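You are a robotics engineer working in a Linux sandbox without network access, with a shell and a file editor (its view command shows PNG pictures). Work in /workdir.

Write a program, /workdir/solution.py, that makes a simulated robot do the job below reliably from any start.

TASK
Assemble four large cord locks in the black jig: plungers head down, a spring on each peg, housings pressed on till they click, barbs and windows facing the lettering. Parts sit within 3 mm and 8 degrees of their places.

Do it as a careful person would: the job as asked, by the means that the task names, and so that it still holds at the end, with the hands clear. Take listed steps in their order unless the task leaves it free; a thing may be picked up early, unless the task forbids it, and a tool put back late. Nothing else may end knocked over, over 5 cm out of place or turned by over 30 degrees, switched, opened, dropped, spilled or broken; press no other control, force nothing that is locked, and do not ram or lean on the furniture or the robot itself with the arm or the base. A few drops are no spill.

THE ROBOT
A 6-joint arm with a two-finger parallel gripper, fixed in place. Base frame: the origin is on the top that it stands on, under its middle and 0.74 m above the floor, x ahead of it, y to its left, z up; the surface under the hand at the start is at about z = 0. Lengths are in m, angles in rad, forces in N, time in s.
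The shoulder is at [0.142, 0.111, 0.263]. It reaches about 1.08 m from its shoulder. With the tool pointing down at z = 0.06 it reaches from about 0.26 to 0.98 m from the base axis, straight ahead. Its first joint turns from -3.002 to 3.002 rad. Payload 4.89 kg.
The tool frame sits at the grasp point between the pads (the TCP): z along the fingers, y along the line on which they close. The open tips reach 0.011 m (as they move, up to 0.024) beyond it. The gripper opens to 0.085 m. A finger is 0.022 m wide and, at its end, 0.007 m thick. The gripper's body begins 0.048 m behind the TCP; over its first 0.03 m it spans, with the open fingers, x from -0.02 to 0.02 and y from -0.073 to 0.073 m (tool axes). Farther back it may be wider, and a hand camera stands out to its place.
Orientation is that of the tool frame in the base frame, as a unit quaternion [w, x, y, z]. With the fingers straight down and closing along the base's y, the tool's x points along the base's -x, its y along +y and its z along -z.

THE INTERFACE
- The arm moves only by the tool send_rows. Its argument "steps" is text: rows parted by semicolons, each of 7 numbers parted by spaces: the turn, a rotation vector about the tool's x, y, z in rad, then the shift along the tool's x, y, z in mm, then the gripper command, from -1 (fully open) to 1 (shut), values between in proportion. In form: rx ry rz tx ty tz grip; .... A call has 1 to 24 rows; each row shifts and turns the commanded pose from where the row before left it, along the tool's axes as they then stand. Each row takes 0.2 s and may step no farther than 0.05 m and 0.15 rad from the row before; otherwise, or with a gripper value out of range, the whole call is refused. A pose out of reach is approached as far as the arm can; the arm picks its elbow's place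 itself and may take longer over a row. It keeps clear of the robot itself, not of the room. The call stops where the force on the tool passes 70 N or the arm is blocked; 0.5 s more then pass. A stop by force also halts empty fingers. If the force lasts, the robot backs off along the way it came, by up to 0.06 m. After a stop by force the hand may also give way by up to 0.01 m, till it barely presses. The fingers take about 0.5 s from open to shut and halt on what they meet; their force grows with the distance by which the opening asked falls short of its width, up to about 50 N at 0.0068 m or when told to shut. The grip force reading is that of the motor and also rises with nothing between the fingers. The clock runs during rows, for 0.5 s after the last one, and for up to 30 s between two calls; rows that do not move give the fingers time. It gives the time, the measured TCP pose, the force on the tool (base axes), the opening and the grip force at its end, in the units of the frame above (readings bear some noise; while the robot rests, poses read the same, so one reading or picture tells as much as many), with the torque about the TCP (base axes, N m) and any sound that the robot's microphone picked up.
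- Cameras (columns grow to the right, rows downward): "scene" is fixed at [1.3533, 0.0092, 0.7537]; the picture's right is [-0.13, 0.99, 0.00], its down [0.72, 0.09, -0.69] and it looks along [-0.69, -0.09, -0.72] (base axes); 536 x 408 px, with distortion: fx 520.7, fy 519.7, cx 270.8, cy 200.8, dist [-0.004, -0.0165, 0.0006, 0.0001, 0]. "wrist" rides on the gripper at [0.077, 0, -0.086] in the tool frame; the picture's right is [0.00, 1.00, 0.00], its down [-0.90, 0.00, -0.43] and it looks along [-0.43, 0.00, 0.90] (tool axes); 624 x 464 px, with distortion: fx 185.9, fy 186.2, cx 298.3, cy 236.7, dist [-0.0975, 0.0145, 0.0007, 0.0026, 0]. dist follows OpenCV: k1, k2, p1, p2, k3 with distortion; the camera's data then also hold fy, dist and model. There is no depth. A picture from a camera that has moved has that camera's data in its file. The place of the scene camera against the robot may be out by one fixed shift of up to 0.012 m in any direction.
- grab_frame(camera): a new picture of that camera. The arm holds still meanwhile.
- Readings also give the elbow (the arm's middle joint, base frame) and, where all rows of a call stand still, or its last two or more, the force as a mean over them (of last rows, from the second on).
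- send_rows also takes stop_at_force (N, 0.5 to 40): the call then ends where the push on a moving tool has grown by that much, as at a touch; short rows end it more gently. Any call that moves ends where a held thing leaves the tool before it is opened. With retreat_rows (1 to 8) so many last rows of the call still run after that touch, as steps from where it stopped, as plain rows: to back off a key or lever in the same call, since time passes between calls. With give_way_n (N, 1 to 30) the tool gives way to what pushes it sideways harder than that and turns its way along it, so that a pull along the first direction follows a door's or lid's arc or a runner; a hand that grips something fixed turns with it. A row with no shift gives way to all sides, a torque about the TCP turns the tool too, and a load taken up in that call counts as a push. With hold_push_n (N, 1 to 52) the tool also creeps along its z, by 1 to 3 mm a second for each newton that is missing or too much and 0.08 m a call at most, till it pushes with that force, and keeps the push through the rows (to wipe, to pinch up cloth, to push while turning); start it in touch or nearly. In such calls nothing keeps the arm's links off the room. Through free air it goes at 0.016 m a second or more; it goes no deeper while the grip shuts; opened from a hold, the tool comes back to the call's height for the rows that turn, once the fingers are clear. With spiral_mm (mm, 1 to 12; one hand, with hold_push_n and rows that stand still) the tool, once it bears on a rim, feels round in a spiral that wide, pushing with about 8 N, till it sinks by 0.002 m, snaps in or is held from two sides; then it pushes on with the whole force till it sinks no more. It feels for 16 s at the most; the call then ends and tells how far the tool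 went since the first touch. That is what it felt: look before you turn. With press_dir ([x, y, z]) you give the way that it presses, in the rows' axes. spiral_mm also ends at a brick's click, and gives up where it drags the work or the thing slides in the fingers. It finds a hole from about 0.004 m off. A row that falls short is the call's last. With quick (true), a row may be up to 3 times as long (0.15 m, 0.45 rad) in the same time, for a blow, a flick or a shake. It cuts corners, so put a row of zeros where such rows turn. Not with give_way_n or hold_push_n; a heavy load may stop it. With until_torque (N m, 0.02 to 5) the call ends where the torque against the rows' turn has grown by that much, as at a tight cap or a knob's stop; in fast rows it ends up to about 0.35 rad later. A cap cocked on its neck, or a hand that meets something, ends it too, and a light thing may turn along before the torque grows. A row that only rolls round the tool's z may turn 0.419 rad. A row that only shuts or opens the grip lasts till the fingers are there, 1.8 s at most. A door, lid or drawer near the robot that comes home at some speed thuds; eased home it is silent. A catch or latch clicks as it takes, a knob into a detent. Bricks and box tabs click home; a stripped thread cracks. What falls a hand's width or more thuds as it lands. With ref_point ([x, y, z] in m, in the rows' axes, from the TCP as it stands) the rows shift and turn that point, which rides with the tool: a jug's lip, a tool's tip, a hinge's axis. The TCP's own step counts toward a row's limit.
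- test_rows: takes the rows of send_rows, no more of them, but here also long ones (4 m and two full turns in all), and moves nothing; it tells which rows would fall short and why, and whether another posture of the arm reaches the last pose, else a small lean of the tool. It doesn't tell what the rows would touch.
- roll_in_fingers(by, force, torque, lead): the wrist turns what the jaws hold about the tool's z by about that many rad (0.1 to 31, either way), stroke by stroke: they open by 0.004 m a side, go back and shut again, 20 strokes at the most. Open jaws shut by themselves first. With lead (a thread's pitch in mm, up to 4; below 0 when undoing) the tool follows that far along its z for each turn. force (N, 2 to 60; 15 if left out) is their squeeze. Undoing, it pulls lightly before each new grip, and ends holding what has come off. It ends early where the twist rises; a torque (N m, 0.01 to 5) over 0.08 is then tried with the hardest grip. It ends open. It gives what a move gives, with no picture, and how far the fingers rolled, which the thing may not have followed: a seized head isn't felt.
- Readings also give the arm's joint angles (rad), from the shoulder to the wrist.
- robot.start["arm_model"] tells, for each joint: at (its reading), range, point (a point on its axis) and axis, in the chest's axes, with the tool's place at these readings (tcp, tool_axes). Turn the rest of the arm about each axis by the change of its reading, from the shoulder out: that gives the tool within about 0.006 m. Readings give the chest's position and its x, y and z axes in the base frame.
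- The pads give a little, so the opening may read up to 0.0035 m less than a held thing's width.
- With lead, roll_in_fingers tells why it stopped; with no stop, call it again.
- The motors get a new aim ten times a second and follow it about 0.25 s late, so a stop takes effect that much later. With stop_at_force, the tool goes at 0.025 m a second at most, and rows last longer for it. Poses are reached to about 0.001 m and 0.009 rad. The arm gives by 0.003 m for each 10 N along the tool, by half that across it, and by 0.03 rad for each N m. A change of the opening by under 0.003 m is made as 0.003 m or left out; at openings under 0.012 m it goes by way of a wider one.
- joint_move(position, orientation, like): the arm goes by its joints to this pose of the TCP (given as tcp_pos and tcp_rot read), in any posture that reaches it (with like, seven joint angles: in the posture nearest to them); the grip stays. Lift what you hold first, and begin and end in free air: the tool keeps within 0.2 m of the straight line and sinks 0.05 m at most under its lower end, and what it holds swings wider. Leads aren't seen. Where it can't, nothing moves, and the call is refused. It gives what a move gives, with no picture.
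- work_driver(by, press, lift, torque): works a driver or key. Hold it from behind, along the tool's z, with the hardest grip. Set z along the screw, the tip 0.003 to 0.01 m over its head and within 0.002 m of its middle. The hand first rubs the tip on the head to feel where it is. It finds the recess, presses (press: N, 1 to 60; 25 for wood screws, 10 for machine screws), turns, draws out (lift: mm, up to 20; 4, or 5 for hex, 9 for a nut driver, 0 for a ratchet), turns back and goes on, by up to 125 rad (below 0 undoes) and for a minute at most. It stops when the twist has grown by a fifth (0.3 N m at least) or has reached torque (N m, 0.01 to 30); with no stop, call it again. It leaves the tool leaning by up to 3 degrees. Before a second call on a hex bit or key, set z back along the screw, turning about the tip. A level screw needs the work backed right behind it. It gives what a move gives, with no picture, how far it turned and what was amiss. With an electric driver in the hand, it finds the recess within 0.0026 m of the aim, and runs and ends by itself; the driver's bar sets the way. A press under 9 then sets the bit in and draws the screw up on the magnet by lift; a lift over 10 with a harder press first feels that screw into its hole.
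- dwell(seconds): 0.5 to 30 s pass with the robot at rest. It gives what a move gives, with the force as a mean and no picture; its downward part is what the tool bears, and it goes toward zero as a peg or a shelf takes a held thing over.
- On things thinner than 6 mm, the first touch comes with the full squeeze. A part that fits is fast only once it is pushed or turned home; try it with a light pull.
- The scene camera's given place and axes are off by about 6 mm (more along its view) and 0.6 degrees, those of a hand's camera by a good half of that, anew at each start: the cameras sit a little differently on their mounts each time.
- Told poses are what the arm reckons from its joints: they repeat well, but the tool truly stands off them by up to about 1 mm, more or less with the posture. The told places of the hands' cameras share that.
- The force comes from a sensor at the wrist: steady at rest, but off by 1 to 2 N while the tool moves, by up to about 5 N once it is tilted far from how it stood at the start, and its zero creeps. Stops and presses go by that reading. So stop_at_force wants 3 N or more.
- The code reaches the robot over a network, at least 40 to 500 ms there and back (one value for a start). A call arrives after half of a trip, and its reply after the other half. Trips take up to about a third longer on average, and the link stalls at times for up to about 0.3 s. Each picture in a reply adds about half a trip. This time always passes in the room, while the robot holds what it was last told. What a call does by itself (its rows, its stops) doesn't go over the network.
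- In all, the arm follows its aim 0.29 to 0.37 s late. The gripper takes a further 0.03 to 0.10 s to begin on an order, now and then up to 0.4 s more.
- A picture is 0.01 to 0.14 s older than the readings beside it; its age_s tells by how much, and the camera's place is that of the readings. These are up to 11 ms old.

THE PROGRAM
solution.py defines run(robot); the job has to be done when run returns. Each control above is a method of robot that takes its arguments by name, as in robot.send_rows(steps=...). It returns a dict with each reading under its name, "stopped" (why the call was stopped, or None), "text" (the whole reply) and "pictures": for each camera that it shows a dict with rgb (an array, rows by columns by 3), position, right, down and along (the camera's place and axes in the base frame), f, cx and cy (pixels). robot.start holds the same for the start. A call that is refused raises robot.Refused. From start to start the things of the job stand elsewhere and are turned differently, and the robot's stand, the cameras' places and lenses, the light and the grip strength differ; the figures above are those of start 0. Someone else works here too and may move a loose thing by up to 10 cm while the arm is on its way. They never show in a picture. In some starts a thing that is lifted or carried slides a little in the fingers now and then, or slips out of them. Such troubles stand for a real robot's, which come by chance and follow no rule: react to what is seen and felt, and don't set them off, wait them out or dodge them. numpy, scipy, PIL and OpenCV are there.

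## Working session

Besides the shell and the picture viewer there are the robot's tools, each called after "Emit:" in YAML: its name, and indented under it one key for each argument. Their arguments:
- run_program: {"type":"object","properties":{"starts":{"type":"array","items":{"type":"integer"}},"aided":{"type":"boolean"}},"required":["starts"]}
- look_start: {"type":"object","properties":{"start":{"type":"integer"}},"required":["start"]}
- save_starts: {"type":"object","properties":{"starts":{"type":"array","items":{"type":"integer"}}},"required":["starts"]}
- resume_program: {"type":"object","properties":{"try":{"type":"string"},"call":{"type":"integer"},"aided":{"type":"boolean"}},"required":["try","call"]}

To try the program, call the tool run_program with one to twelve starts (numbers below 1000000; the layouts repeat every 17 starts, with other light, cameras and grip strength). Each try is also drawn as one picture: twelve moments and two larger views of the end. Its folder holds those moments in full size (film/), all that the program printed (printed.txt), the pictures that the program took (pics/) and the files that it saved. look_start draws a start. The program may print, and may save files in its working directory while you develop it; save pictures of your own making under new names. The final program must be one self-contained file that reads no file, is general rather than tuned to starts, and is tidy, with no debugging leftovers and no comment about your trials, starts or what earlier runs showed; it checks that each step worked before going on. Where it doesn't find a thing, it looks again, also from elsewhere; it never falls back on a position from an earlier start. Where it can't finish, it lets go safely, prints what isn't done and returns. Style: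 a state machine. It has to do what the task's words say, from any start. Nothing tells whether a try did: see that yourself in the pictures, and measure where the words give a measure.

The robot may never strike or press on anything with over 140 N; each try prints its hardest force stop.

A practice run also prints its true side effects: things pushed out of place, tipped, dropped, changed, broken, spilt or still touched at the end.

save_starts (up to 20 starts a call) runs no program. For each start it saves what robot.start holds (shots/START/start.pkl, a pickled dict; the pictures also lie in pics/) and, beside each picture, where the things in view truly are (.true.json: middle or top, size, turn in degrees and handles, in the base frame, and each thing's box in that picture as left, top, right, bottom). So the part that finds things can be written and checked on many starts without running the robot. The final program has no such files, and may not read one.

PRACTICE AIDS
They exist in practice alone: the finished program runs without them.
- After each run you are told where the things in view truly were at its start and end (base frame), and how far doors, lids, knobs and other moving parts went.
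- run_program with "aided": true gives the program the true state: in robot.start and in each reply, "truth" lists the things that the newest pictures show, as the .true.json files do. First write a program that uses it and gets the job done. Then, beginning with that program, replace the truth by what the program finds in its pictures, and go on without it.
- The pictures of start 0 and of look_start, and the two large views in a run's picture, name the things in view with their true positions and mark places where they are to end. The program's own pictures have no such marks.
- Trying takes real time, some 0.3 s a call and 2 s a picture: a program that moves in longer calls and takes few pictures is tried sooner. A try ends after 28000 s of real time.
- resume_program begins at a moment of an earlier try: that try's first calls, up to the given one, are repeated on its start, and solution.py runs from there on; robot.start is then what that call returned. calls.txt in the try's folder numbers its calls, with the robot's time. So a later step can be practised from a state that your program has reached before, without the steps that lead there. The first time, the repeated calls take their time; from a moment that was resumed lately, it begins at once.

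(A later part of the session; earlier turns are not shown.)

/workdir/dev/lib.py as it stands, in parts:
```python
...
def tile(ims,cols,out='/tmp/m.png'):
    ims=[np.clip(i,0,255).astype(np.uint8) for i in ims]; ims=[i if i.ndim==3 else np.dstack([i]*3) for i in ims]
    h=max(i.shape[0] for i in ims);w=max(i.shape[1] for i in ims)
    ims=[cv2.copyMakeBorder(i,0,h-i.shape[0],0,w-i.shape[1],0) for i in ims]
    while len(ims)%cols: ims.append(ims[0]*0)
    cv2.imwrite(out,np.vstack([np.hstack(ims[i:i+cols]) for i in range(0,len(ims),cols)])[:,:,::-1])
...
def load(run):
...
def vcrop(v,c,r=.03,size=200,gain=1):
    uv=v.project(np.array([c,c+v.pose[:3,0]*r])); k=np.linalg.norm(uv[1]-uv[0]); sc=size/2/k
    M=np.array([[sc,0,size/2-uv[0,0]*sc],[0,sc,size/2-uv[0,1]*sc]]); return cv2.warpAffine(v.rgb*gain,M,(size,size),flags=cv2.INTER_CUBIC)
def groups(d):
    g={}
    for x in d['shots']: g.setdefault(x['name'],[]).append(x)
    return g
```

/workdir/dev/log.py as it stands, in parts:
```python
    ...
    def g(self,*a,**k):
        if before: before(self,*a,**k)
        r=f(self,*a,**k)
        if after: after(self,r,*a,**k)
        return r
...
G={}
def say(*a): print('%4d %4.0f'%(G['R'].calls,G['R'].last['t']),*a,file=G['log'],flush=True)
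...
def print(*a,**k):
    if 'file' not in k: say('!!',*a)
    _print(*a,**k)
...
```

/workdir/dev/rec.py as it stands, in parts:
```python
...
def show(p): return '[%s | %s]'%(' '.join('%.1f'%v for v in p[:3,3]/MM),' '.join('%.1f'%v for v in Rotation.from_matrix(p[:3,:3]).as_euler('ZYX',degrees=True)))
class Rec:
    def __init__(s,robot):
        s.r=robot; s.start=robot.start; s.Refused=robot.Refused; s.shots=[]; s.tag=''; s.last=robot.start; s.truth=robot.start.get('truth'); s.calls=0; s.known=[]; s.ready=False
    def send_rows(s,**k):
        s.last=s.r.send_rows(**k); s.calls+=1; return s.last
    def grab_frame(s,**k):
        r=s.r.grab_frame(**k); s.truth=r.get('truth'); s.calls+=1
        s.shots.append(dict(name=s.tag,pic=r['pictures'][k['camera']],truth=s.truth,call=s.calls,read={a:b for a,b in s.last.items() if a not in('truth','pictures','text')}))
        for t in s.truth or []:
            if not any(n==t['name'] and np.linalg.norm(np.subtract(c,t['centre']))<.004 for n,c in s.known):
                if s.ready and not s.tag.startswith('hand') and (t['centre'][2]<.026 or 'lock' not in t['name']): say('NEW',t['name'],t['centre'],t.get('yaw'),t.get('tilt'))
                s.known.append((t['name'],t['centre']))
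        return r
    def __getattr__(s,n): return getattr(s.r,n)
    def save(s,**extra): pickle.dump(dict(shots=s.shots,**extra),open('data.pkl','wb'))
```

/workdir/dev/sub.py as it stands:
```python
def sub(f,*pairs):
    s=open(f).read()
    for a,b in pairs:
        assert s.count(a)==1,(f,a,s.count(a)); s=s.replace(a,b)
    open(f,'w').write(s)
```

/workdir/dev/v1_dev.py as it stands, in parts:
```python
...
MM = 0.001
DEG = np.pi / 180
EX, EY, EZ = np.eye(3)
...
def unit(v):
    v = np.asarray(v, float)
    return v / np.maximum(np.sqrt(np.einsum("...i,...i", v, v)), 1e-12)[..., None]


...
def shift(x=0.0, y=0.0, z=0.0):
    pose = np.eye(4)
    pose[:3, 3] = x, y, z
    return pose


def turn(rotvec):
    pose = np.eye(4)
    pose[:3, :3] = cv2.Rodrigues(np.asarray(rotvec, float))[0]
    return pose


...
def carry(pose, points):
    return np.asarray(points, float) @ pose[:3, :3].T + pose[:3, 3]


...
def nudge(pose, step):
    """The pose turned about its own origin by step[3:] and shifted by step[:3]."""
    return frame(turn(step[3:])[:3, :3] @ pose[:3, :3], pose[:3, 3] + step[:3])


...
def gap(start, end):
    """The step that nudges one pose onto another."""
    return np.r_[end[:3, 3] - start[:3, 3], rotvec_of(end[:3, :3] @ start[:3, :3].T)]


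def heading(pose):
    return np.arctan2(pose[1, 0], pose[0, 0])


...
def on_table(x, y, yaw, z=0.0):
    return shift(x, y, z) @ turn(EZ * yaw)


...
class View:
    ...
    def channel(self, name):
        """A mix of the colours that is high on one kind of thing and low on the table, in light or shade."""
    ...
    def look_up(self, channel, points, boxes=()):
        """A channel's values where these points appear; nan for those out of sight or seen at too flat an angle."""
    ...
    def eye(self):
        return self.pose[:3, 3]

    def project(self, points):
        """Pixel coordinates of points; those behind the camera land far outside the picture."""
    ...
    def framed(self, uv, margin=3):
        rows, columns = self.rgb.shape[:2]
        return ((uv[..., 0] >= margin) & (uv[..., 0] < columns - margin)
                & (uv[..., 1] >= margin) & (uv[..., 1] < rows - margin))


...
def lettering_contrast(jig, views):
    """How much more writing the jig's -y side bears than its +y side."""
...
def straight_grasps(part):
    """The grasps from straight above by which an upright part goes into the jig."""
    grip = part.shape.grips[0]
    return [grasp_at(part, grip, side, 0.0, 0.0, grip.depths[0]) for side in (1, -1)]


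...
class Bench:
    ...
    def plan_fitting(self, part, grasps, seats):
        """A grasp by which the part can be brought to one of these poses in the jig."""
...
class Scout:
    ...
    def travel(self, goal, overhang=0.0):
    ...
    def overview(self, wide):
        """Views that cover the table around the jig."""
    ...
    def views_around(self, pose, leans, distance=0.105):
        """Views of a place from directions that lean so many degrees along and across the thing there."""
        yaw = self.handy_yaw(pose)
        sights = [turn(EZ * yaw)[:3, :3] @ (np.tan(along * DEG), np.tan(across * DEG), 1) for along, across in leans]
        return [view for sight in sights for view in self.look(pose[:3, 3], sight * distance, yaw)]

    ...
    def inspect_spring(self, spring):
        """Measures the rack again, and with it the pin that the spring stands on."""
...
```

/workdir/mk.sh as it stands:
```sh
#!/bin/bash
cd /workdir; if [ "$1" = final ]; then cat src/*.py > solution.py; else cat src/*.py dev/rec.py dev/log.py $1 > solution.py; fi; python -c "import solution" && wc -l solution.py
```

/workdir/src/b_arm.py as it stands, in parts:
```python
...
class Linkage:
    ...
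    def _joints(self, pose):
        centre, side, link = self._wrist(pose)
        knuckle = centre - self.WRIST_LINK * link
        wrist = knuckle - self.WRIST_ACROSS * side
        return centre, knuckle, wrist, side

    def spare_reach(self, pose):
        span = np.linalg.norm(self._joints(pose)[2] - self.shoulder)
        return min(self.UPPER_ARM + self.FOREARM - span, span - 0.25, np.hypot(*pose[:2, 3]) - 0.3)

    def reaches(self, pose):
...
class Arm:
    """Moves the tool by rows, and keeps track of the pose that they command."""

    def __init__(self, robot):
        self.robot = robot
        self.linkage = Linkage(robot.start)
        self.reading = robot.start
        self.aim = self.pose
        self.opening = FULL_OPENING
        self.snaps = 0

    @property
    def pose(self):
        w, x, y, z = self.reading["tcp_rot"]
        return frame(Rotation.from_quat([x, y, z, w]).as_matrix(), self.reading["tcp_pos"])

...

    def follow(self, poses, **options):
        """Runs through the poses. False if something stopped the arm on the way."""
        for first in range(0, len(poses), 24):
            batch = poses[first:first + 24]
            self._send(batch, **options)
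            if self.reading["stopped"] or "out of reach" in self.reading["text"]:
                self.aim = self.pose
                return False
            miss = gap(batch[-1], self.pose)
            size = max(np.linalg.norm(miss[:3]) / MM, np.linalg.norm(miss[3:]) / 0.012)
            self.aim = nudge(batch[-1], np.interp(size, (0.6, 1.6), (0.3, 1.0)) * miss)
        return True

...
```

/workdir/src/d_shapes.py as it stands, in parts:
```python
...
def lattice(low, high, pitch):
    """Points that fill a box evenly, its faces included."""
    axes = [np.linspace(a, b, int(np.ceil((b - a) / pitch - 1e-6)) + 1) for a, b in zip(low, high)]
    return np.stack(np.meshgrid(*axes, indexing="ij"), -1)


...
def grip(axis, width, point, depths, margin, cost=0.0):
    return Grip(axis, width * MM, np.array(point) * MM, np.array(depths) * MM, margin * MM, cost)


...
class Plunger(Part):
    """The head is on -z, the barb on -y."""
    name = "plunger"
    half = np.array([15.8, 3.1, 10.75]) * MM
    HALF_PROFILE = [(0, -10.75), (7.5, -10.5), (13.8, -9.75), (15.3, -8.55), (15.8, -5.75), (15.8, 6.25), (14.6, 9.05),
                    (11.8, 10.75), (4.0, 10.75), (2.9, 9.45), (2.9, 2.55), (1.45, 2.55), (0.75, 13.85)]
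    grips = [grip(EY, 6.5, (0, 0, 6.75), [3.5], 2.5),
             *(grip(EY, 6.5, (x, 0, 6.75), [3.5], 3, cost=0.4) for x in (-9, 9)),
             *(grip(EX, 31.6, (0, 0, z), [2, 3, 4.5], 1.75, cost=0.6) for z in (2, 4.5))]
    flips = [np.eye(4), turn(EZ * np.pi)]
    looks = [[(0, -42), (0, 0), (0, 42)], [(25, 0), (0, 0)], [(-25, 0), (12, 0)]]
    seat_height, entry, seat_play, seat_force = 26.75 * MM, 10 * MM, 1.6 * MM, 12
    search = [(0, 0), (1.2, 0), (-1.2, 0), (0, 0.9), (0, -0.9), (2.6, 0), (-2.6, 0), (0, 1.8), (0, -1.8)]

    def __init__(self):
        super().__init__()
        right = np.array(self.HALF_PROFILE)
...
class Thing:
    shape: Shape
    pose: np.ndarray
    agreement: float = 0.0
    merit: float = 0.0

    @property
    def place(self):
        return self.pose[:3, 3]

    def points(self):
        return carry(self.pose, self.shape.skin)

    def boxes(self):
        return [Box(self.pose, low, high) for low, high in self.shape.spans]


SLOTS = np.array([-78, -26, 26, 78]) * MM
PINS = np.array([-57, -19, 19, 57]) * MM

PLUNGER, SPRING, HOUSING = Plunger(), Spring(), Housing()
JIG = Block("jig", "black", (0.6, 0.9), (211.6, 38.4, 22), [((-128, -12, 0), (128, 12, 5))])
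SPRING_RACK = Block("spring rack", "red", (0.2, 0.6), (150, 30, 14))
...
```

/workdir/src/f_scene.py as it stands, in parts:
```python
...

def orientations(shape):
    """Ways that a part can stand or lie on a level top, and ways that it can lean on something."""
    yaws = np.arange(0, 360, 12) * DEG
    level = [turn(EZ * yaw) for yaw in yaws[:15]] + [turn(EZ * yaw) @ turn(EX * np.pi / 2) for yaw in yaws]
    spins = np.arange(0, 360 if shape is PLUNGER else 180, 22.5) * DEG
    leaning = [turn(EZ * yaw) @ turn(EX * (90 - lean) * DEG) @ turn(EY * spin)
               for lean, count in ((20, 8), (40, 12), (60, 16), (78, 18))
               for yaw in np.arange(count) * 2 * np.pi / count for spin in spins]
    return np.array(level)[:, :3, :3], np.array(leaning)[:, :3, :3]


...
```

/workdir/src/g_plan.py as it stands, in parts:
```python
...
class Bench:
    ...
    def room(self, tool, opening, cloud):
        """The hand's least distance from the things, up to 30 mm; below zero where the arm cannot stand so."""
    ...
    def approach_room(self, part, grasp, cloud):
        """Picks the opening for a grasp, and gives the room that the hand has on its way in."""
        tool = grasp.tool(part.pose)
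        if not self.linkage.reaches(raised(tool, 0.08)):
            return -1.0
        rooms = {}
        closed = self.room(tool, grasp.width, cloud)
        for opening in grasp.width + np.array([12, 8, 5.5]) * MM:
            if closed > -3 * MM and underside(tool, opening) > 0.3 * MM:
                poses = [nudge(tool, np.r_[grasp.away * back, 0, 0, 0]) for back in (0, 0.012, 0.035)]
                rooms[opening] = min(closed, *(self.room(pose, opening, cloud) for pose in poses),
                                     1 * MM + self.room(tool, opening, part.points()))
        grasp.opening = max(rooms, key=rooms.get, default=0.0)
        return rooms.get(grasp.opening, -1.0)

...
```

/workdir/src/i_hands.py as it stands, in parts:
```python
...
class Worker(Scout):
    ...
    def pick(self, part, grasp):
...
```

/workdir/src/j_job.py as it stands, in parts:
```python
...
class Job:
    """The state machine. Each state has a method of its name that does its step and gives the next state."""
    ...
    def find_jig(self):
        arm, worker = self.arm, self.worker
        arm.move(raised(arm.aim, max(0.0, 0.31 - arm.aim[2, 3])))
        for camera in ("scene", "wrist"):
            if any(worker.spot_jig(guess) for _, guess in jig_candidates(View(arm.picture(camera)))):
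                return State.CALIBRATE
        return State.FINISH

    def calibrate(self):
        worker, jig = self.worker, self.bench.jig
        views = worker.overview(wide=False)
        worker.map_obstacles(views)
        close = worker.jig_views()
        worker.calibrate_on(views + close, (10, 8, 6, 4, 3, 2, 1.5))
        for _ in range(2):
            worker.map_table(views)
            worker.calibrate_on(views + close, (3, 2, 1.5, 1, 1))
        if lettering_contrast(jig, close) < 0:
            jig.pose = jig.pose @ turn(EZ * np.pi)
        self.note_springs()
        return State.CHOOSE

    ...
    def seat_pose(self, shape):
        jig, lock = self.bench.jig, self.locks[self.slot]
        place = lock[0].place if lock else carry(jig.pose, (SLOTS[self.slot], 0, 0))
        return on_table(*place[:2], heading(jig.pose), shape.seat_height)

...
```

View /tmp/m.png

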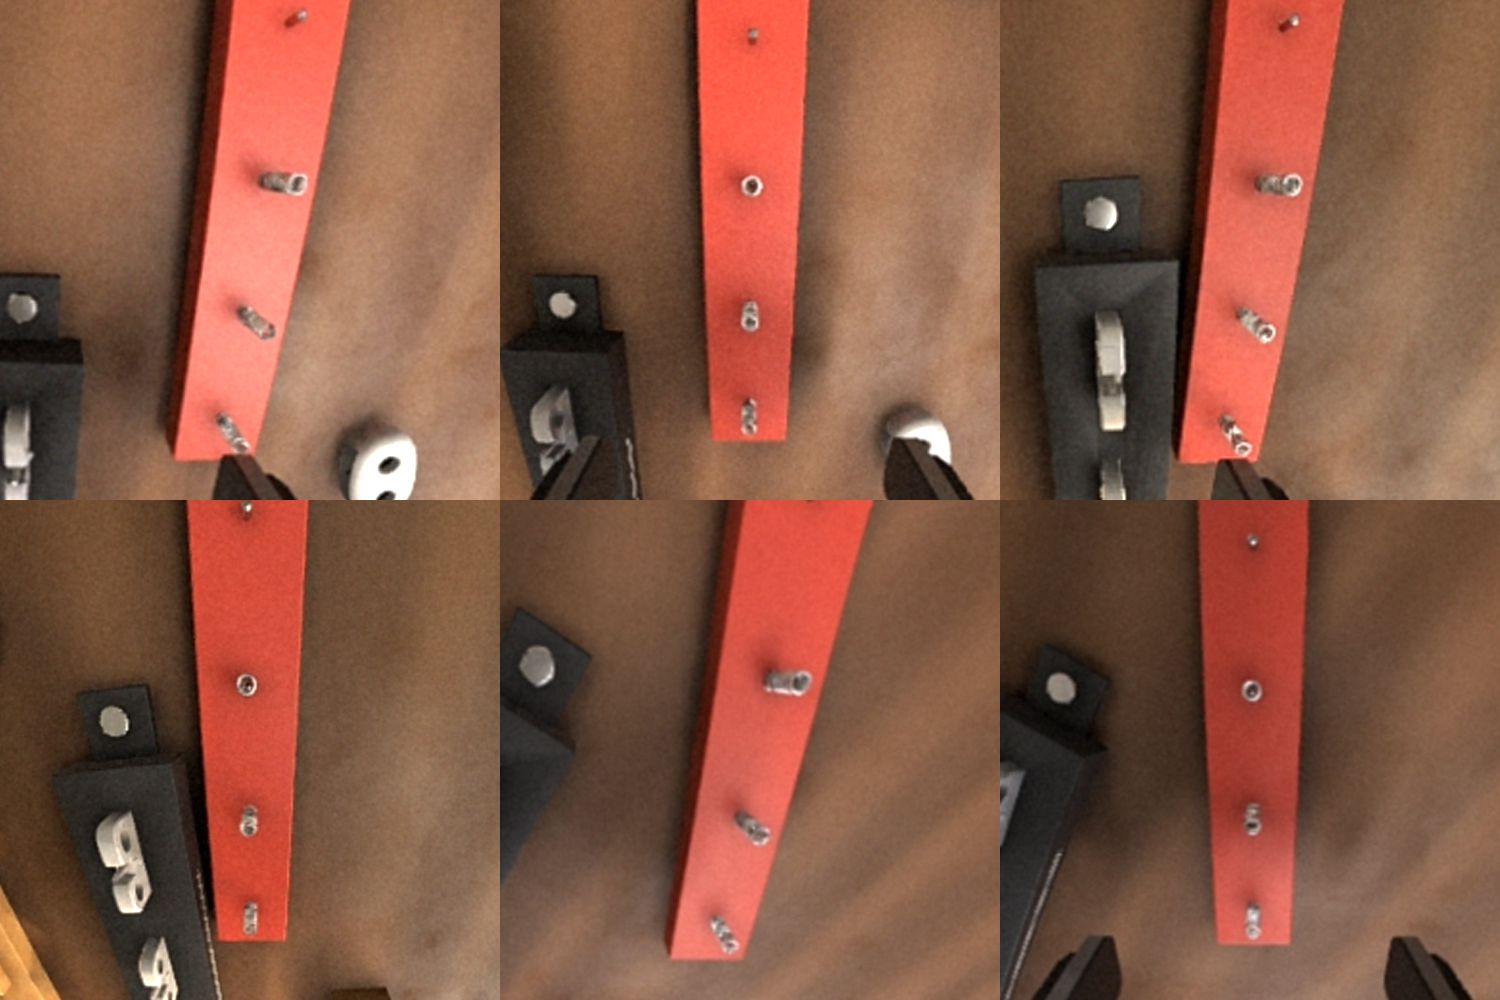

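```bash
cd /workdir
python - <<'E'
exec(open('dev/sub.py').read())
sub('src/b_arm.py',
("""        span = np.linalg.norm(self._joints(pose)[2] - self.shoulder)
        return min(self.UPPER_ARM + self.FOREARM - span, span - 0.25, np.hypot(*pose[:2, 3]) - 0.3)
""","""        centre, knuckle, wrist, _ = self._joints(pose)
        span = np.linalg.norm(wrist - self.shoulder)
        inmost = min(np.hypot(*point[:2]) for point in (pose[:3, 3], centre, knuckle))
        return min(self.UPPER_ARM + self.FOREARM - span, span - 0.25, inmost - 0.26)
"""),
("""    def follow(self, poses, **options):
        \"\"\"Runs through the poses. False if something stopped the arm on the way.\"\"\"
""","""    def follow(self, stops, **options):
        \"\"\"Runs through the poses, with rows between those that lie far apart. False if something stopped the arm.\"\"\"
        poses = []
        for before, after in zip([self.aim] + stops, stops):
            step = gap(before, after)
            count = int(max(np.linalg.norm(step[:3]) / self.stride, np.linalg.norm(step[3:]) / 0.135)) + 1
            poses += [nudge(before, step * (k + 1) / count) for k in range(count)]
"""),
("        self.snaps = 0\n","        self.stride = self.FREE_STRIDE\n        self.snaps = 0\n"),
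('''that they command."""\n''','''that they command."""\n    FREE_STRIDE = 0.042\n'''),
("""            if self.reading["stopped"] or "out of reach" in self.reading["text"]:""","""            if self.reading["stopped"] or self.fell_short:"""),
("""    @property
    def force(self):
        return np.array(self.reading["contact_force"])
""","""    @property
    def force(self):
        return np.array(self.reading["contact_force"])

    @property
    def fell_short(self):
        return "out of reach" in self.reading["text"]
"""))
sub('src/d_shapes.py',
("""cost=0.6) for z in (2, 4.5))]""","""cost=0.6) for z in (2, 4.5)),
             *(grip(EZ, 21.1, (x, 0, 0.2), [2, 3, 4.5], 2, cost=0.9) for x in (-8, 8))]"""))
sub('src/g_plan.py',
("""        closed = self.room(tool, grasp.width, cloud)
""","""        closed = self.room(tool, grasp.width, cloud)
        if self.room(tool, grasp.width, part.points()) < -0.8 * MM:
            return -1.0
"""))
sub('src/f_scene.py',
("def orientations(shape):",'''def slot_offset(jig, views):
    """How far along the jig its dark slots lie from where its outline puts them."""
    shifts = np.arange(-7, 7, 0.1) * MM
    band = lattice((0.6, -2, 0), (2.2, 2, 0), 0.8).reshape(-1, 3) * MM
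    contrasts = []
    for view, slot, end in product(views, SLOTS, (-1, 1)):
        edge = np.c_[slot + end * SLOT_LENGTH / 2 + shifts, 0 * shifts, 0 * shifts + JIG.size[2]][:, None]
        outer, inner = (view.look_up("light", carry(jig.pose, edge + band * (side, 1, 1))) for side in (end, -end))
        contrasts.append(np.clip(np.log((outer.mean(1) + 0.02) / (inner.mean(1) + 0.02)), -0.5, 0.5))
    return shifts[np.nansum(contrasts, 0).argmax()]


def orientations(shape):'''))
sub('src/d_shapes.py',("PINS = np.array","SLOT_LENGTH = 33 * MM\nPINS = np.array"))
E
cat > /tmp/a.py <<'E'
exec(open('/workdir/dev/lib.py').read())
for run,want in (('020_start0',.6),('021_start1',-.9),('021_start6',1.7),('021_start9',1.05),('021_start13',-1.7)):
    d=load(run); g=groups(d); S=[v for k,v in g.items() if k.startswith('calibrate')][0][-7:]
    J=Thing(JIG,d['jig']); o=[]
    for L in (32,33,34):
        SLOT_LENGTH=L*MM; o.append(slot_offset(J,[x['view'] for x in S])/MM)
    SLOT_LENGTH=33*MM
    print(run,want,np.array(o),np.array([slot_offset(J,[x['view']])/MM for x in S]))
    if run=='021_start1': pickle.dump(dict(d,shots=[{k:v for k,v in x.items() if k!='view'} for x in d['shots'][:150]],m=None),open('runs/021_start1/data.pkl','wb'))
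E
python /tmp/a.py; rm -rf runs/021_start1/pics; du -sh runs; df -h . | tail -1
```

```text
2.9G	runs
/dev/vda        252G  4.3G   77G   6% /bash:  4091 Killed                     python /tmp/a.py
```

```bash
cd /workdir; free -g | head -2; python - <<'E'
import pickle
d=pickle.load(open('runs/021_start1/data.pkl','rb')); d['shots']=d['shots'][:150]; pickle.dump(d,open('runs/021_start1/data.pkl','wb'))
E
sed -i '$d' /tmp/a.py; python /tmp/a.py
```

```text
               total        used        free      shared  buff/cache   available
Mem:               3           0           3           0           0           3
020_start0 0.6 [1.1 0.7 0.9] [ 0.4  1.6 -0.   1.1  1.1  0.5  0.8]
021_start1 -0.9 [-1.1 -1.6 -1.3] [-2.1 -0.9 -2.3 -1.6 -0.8 -1.7 -1.1]
021_start6 1.7 [1.9 1.9 1.7] [0.8 1.8 0.6 1.9 2.7 2.  1.1]
021_start9 1.05 [1.2 1.  1. ] [0.7 1.2 0.3 1.  1.5 0.9 1. ]
021_start13 -1.7 [-2.3 -2.5 -2.4] [-2.9 -2.8 -3.  -2.5 -2.4 -2.5 -2.8]
```

```bash
cd /workdir; python - <<'E'
exec(open('dev/sub.py').read())
sub('src/j_job.py',("        if lettering_contrast(jig, close) < 0:","        jig.pose = jig.pose @ shift(slot_offset(jig, close))\n        if lettering_contrast(jig, close) < 0:"))
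sub('dev/rec.py',("        s.last=s.r.send_rows(**k);","        if s.calls>MAXCALLS: raise RuntimeError('call cap')\n        s.last=s.r.send_rows(**k);"),("class Rec:","MAXCALLS=1400\nclass Rec:"))
E
cat > dev/e20.py <<'E'
def run(robot):
    R=G['R']=Rec(robot); G['log']=open('log.txt','w'); job=Job(R); w=job.worker; arm=w.arm; b=job.bench
    try:
        job.find_jig(); job.calibrate()
        rack=next(r for r in b.racks if r.shape is SPRING_RACK)
        springs=[p for p in b.loose if p.shape is SPRING]
        free=b.spots[np.argmin(np.linalg.norm(b.spots-rack.place,axis=1))]
        wood=[r for r in b.racks if r.shape is not SPRING_RACK]; wood=min(wood,key=lambda r:np.linalg.norm(r.place-rack.place))
        for i,(sp,where,speed) in enumerate(zip(springs,[free,carry(b.jig.pose,(.052,.005,0)),carry(rack.pose,(-.038,0,0)),wood.place],[.014,.008,0.001,.014])):
            R.tag='pin%d'%i; w.inspect_spring(sp); sp.pose=on_table(*sp.place[:2],heading(sp.pose),sp.place[2])
            seat=job.seat_pose(SPRING); plan=b.plan_fitting(sp,straight_grasps(sp),[(0,seat),(0,seat@turn(EZ*np.pi))])
            if not plan: print('no plan',i); continue
            w.pick(sp,plan[0]); t=arm.aim.copy(); u=unit(np.r_[where[:2]-t[:2,3],0])
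            t[:3,3]=np.r_[where[:2],.065+.0243]-u*speed*4.5; w.travel(t)
            rows=[]
            for k in range(8): rows.append(' '.join('%.4f'%v for v in (0,0,0,*(u*speed/MM)@t[:3,:3],1 if k<3 else .5)))
            arm.reading=R.send_rows(steps='; '.join(rows)); arm.aim=arm.pose; arm.opening=.02; w.load=None
            say('dropped at',where,arm.reading.get('heard'),arm.reading['stopped'])
        R.tag='after'; w.overview(False); T={}
        for x in R.shots:
            if x['name']=='after':
                for t in x['truth']:
                    if t['name']=='large lock spring': T[tuple(np.round(t['centre'],2))]=t
        w.lowest=.034
        for i,t in enumerate(T.values()):
            print(t['centre'],t['yaw'],t['tilt']); R.tag='spring%d'%i
            w.views_around(on_table(*t['centre'][:2],t['yaw']*DEG,t['centre'][2]),[(0,-30),(0,0),(0,30)],distance=.09)
    finally:
        R.save(mount=w.mount.offset,jig=b.jig.pose,area=w.area,walls=[(x.pose,x.half) for x in b.walls],start={k:v for k,v in robot.start.items() if k!='pictures'})
E
./mk.sh dev/e20.py
```

```text
1974 solution.py
```

Emit:
run_program:
  starts: [2,4,5]
  aided: true

```text
start 2: the program ran to its end; ended at 278 s after 152 calls; force stops 0; side effects: none; picture: runs/022_start2/film.png
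truly, at the start (base frame, m): large lock plunger middle [0.794, -0.33, 0.012], turned -42.0 degrees; large lock plunger middle [0.639, 0.046, 0.012], turned 155.0 degrees; large lock spring middle [0.604, -0.111, 0.023], turned 179.0 degrees; large lock plunger middle [0.611, -0.24, 0.012], turned 57.0 degrees; large lock plunger middle [0.811, 0.023, 0.012], turned 84.0 degrees; large lock spring middle [0.528, -0.109, 0.023], turned 179.0 degrees; large lock housing middle [0.716, -0.025, 0.007], turned -161.0 degrees; large lock housing middle [0.745, -0.157, 0.007], turned 164.0 degrees; large lock housing middle [0.589, -0.051, 0.007], turned -43.0 degrees; large lock housing middle [0.602, -0.144, 0.007], turned 175.0 degrees; red cord tip middle [0.308, -0.214, 0.006], turned -180.0 degrees; white cord tip middle [0.263, -0.214, 0.006], turned 180.0 degrees; red cord tip middle [0.349, -0.214, 0.006], turned 180.0 degrees; white cord tip middle [0.222, -0.214, 0.006], turned -180.0 degrees; yellow cord tip middle [0.394, -0.214, 0.006], turned -180.0 degrees; blue cord tip middle [0.176, -0.214, 0.006], turned 180.0 degrees
truly, at the end (base frame, m): large lock plunger middle [0.794, -0.33, 0.012], turned -42.0 degrees; large lock spring middle [0.695, -0.263, 0.009], turned 179.0 degrees; large lock plunger middle [0.639, 0.046, 0.012], turned 155.0 degrees; large lock spring middle [0.559, -0.105, 0.016], turned 119.0 degrees; large lock plunger middle [0.611, -0.24, 0.012], turned 57.0 degrees; large lock spring middle [0.664, -0.153, 0.002], turned 118.0 degrees; large lock plunger middle [0.811, 0.023, 0.012], turned 84.0 degrees; large lock spring middle [0.536, -0.148, 0.009], turned 179.0 degrees; large lock housing middle [0.716, -0.025, 0.007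], turned -161.0 degrees; large lock housing middle [0.745, -0.157, 0.007], turned 164.0 degrees; large lock housing middle [0.589, -0.051, 0.007], turned -43.0 degrees; large lock housing middle [0.602, -0.144, 0.007], turned 175.0 degrees; housing rack middle [0.703, -0.285, 0.011], turned 180.0 degrees; spring rack middle [0.586, -0.11, 0.011], turned 179.0 degrees; plunger rack middle [0.808, -0.1, 0.007], turned 180.0 degrees; yellow cord tip middle [0.435, -0.214, 0.006], turned 180.0 degrees
[0.559, -0.105, 0.016] 119.0 90
[0.536, -0.148, 0.009] 179.0 0
[0.695, -0.263, 0.009] 179.0 0
[0.664, -0.153, 0.002] 118.0 90

start 4: the program ran to its end; ended at 307 s after 152 calls; force stops 0; side effects: none; picture: runs/022_start4/film.png
truly, at the start (base frame, m): large lock plunger middle [0.909, -0.07, 0.012], turned 88.0 degrees; large lock plunger middle [0.716, -0.286, 0.012], turned 129.0 degrees; large lock plunger middle [0.496, -0.241, 0.012], turned 127.0 degrees; large lock plunger middle [0.521, -0.316, 0.012], turned 35.0 degrees; large lock housing middle [0.748, -0.381, 0.007], turned 31.0 degrees; large lock housing middle [0.69, -0.373, 0.007], turned -43.0 degrees; large lock housing middle [0.536, -0.069, 0.007], turned -151.0 degrees; large lock housing middle [0.847, -0.362, 0.007], turned -23.0 degrees; yellow drawcord middle [0.415, -0.178, 0.003]; yellow cord tip middle [0.435, -0.264, 0.006], turned 180.0 degrees; red drawcord middle [0.328, -0.178, 0.003]; yellow cord tip middle [0.394, -0.264, 0.006], turned -180.0 degrees; spring rack middle [0.696, -0.066, 0.011], turned 173.0 degrees; red cord tip middle [0.349, -0.264, 0.006], turned 180.0 degrees; red cord tip middle [0.308, -0.264, 0.006], turned -180.0 degrees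; white drawcord middle [0.243, -0.178, 0.003]
truly, at the end (base frame, m): large lock plunger middle [0.909, -0.07, 0.012], turned 88.0 degrees; large lock spring middle [0.793, -0.131, 0.009], turned 173.0 degrees; large lock plunger middle [0.716, -0.286, 0.012], turned 129.0 degrees; large lock plunger middle [0.521, -0.316, 0.012], turned 35.0 degrees; large lock housing middle [0.748, -0.381, 0.007], turned 31.0 degrees; large lock housing middle [0.69, -0.373, 0.007], turned -43.0 degrees; large lock housing middle [0.847, -0.362, 0.007], turned -23.0 degrees; plunger rack middle [0.808, -0.15, 0.007], turned 180.0 degrees; spring rack middle [0.696, -0.066, 0.011], turned 172.0 degrees; housing rack middle [0.703, -0.335, 0.011], turned 180.0 degrees; leaflet middle [0.713, -0.519, 0.133], turned 180.0 degrees
[0.653, -0.234, 0.031] 172.0 0
[0.657, -0.061, 0.023] 173.0 0
[0.675, -0.016, 0.009] 172.0 0
[0.793, -0.131, 0.009] 173.0 0

start 5: the program ran to its end; ended at 295 s after 150 calls; force stops 0; side effects: none; picture: runs/022_start5/film.png
truly, at the start (base frame, m): large lock plunger middle [0.82, -0.001, 0.012], turned 66.0 degrees; large lock plunger middle [0.565, -0.001, 0.012], turned -150.0 degrees; large lock plunger middle [0.513, -0.182, 0.012], turned 90.0 degrees; large lock plunger middle [0.892, -0.126, 0.012], turned -80.0 degrees; large lock housing middle [0.558, -0.189, 0.007], turned -160.0 degrees; large lock housing middle [0.73, -0.093, 0.007], turned 31.0 degrees; large lock housing middle [0.469, -0.019, 0.007], turned -25.0 degrees; large lock housing middle [0.675, 0.011, 0.007], turned 105.0 degrees; spring rack middle [0.587, -0.053, 0.011], turned -176.0 degrees; yellow drawcord middle [0.415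, -0.078, 0.003]; yellow cord tip middle [0.435, -0.164, 0.006], turned 180.0 degrees; yellow cord tip middle [0.394, -0.164, 0.006], turned -180.0 degrees; plunger rack middle [0.826, -0.055, 0.007], turned 180.0 degrees; housing rack middle [0.703, -0.235, 0.011], turned 180.0 degrees; red drawcord middle [0.328, -0.078, 0.003]; red cord tip middle [0.349, -0.164, 0.006], turned 180.0 degrees
truly, at the end (base frame, m): large lock plunger middle [0.82, -0.001, 0.012], turned 66.0 degrees; large lock spring middle [0.693, -0.21, 0.009], turned -176.0 degrees; large lock plunger middle [0.565, -0.001, 0.012], turned -150.0 degrees; large lock plunger middle [0.513, -0.182, 0.012], turned 90.0 degrees; large lock spring middle [0.64, -0.137, 0.031], turned -176.0 degrees; large lock plunger middle [0.892, -0.126, 0.012], turned -80.0 degrees; large lock spring middle [0.605, -0.004, 0.009], turned -176.0 degrees; large lock housing middle [0.558, -0.189, 0.007], turned -160.0 degrees; large lock housing middle [0.73, -0.093, 0.007], turned 31.0 degrees; large lock housing middle [0.675, 0.011, 0.007], turned 105.0 degrees; spring rack middle [0.588, -0.053, 0.011], turned -176.0 degrees; plunger rack middle [0.826, -0.055, 0.007], turned 180.0 degrees; housing rack middle [0.703, -0.235, 0.011], turned 180.0 degrees; yellow drawcord middle [0.415, -0.078, 0.003]; yellow cord tip middle [0.435, -0.164, 0.006], turned 180.0 degrees; yellow cord tip middle [0.394, -0.164, 0.006], turned -180.0 degrees
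[0.55, -0.057, 0.023] -176.0 0
[0.64, -0.137, 0.031] -176.0 0
[0.693, -0.21, 0.009] -176.0 0
[0.605, -0.004, 0.009] -176.0 0
```

```bash
cd /workdir; cat >> dev/lib.py <<'E'
def springs_of(d):
    T={}
    for x in d['shots']:
        if x['name']=='after':
            for t in x['truth']:
                if t['name']=='large lock spring': T[tuple(np.round(t['centre'],2))]=t
    return list(T.values())
E
cat > /tmp/a.py <<'E'
exec(open('/workdir/dev/lib.py').read())
ims=[]
for run in ('022_start2','022_start4','022_start5'):
    d=load(run); g=groups(d)
    for i,t in enumerate(springs_of(d)):
        c=np.array(t['centre']); V=[x['view'] for x in g['spring%d'%i]]
        O=sorted([x['view'] for x in g['after'] if x['view'].framed(x['view'].project(c[None]))[0]],key=lambda v:np.linalg.norm(v.eye-c))
        ims+=[vcrop(v,c,.02,170,1.2) for v in V[:2]+O[:2]]
tile(ims,8)
E
python /tmp/a.py
```

```text
(no output)
```

View /tmp/m.png

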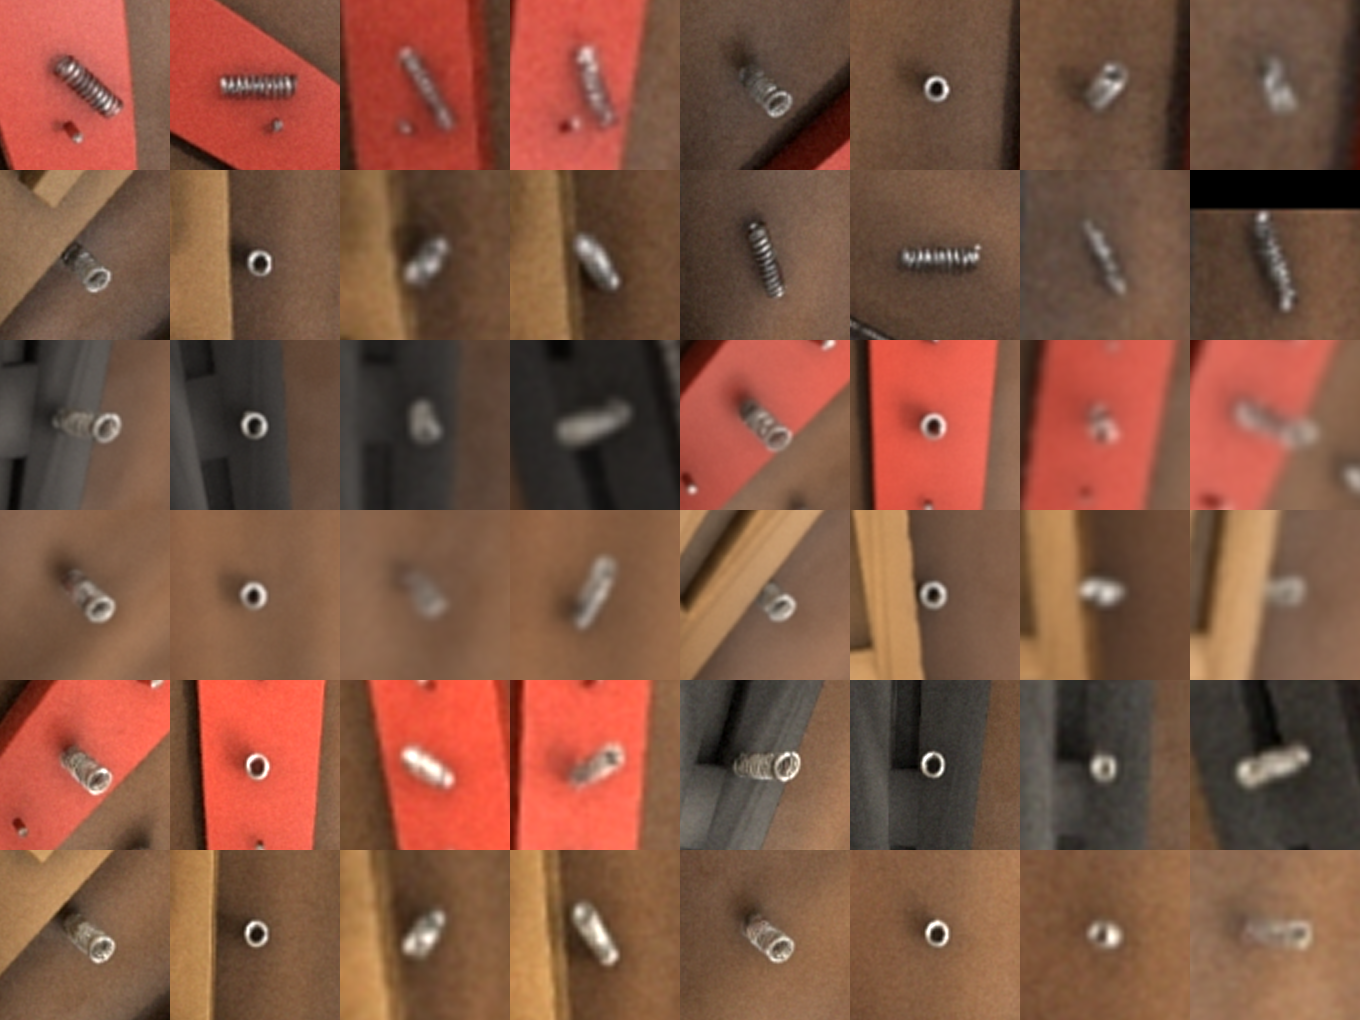

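```bash
cd /workdir; cat > /tmp/a.py <<'E'
exec(open('/workdir/dev/lib.py').read())
ims=[]
for run in ('022_start2','022_start4','022_start5'):
    d=load(run); g=groups(d); J=Thing(JIG,d['jig'])
    for i,t in enumerate(springs_of(d)):
        c=np.array(t['centre']); V=[x['view'] for x in g['spring%d'%i]]
        O=sorted([x['view'] for x in g['after'] if x['view'].framed(x['view'].project(c[None]))[0]],key=lambda v:np.linalg.norm(v.eye-c))
        for v in V[:2]+O[:2]:
            w=cv2.GaussianBlur(v.channel('white'),(0,0),max(.6,.55*MM*186/v.eye[2])); k=2*round(5*MM*186/v.eye[2])+1
            th=w-cv2.morphologyEx(w,cv2.MORPH_OPEN,cv2.getStructuringElement(cv2.MORPH_ELLIPSE,(k,k)))
            v.rgb=np.dstack([th*400]*3); ims.append(vcrop(v,c,.03,170))
tile(ims,8)
E
python /tmp/a.py
```

```text
(no output)
```

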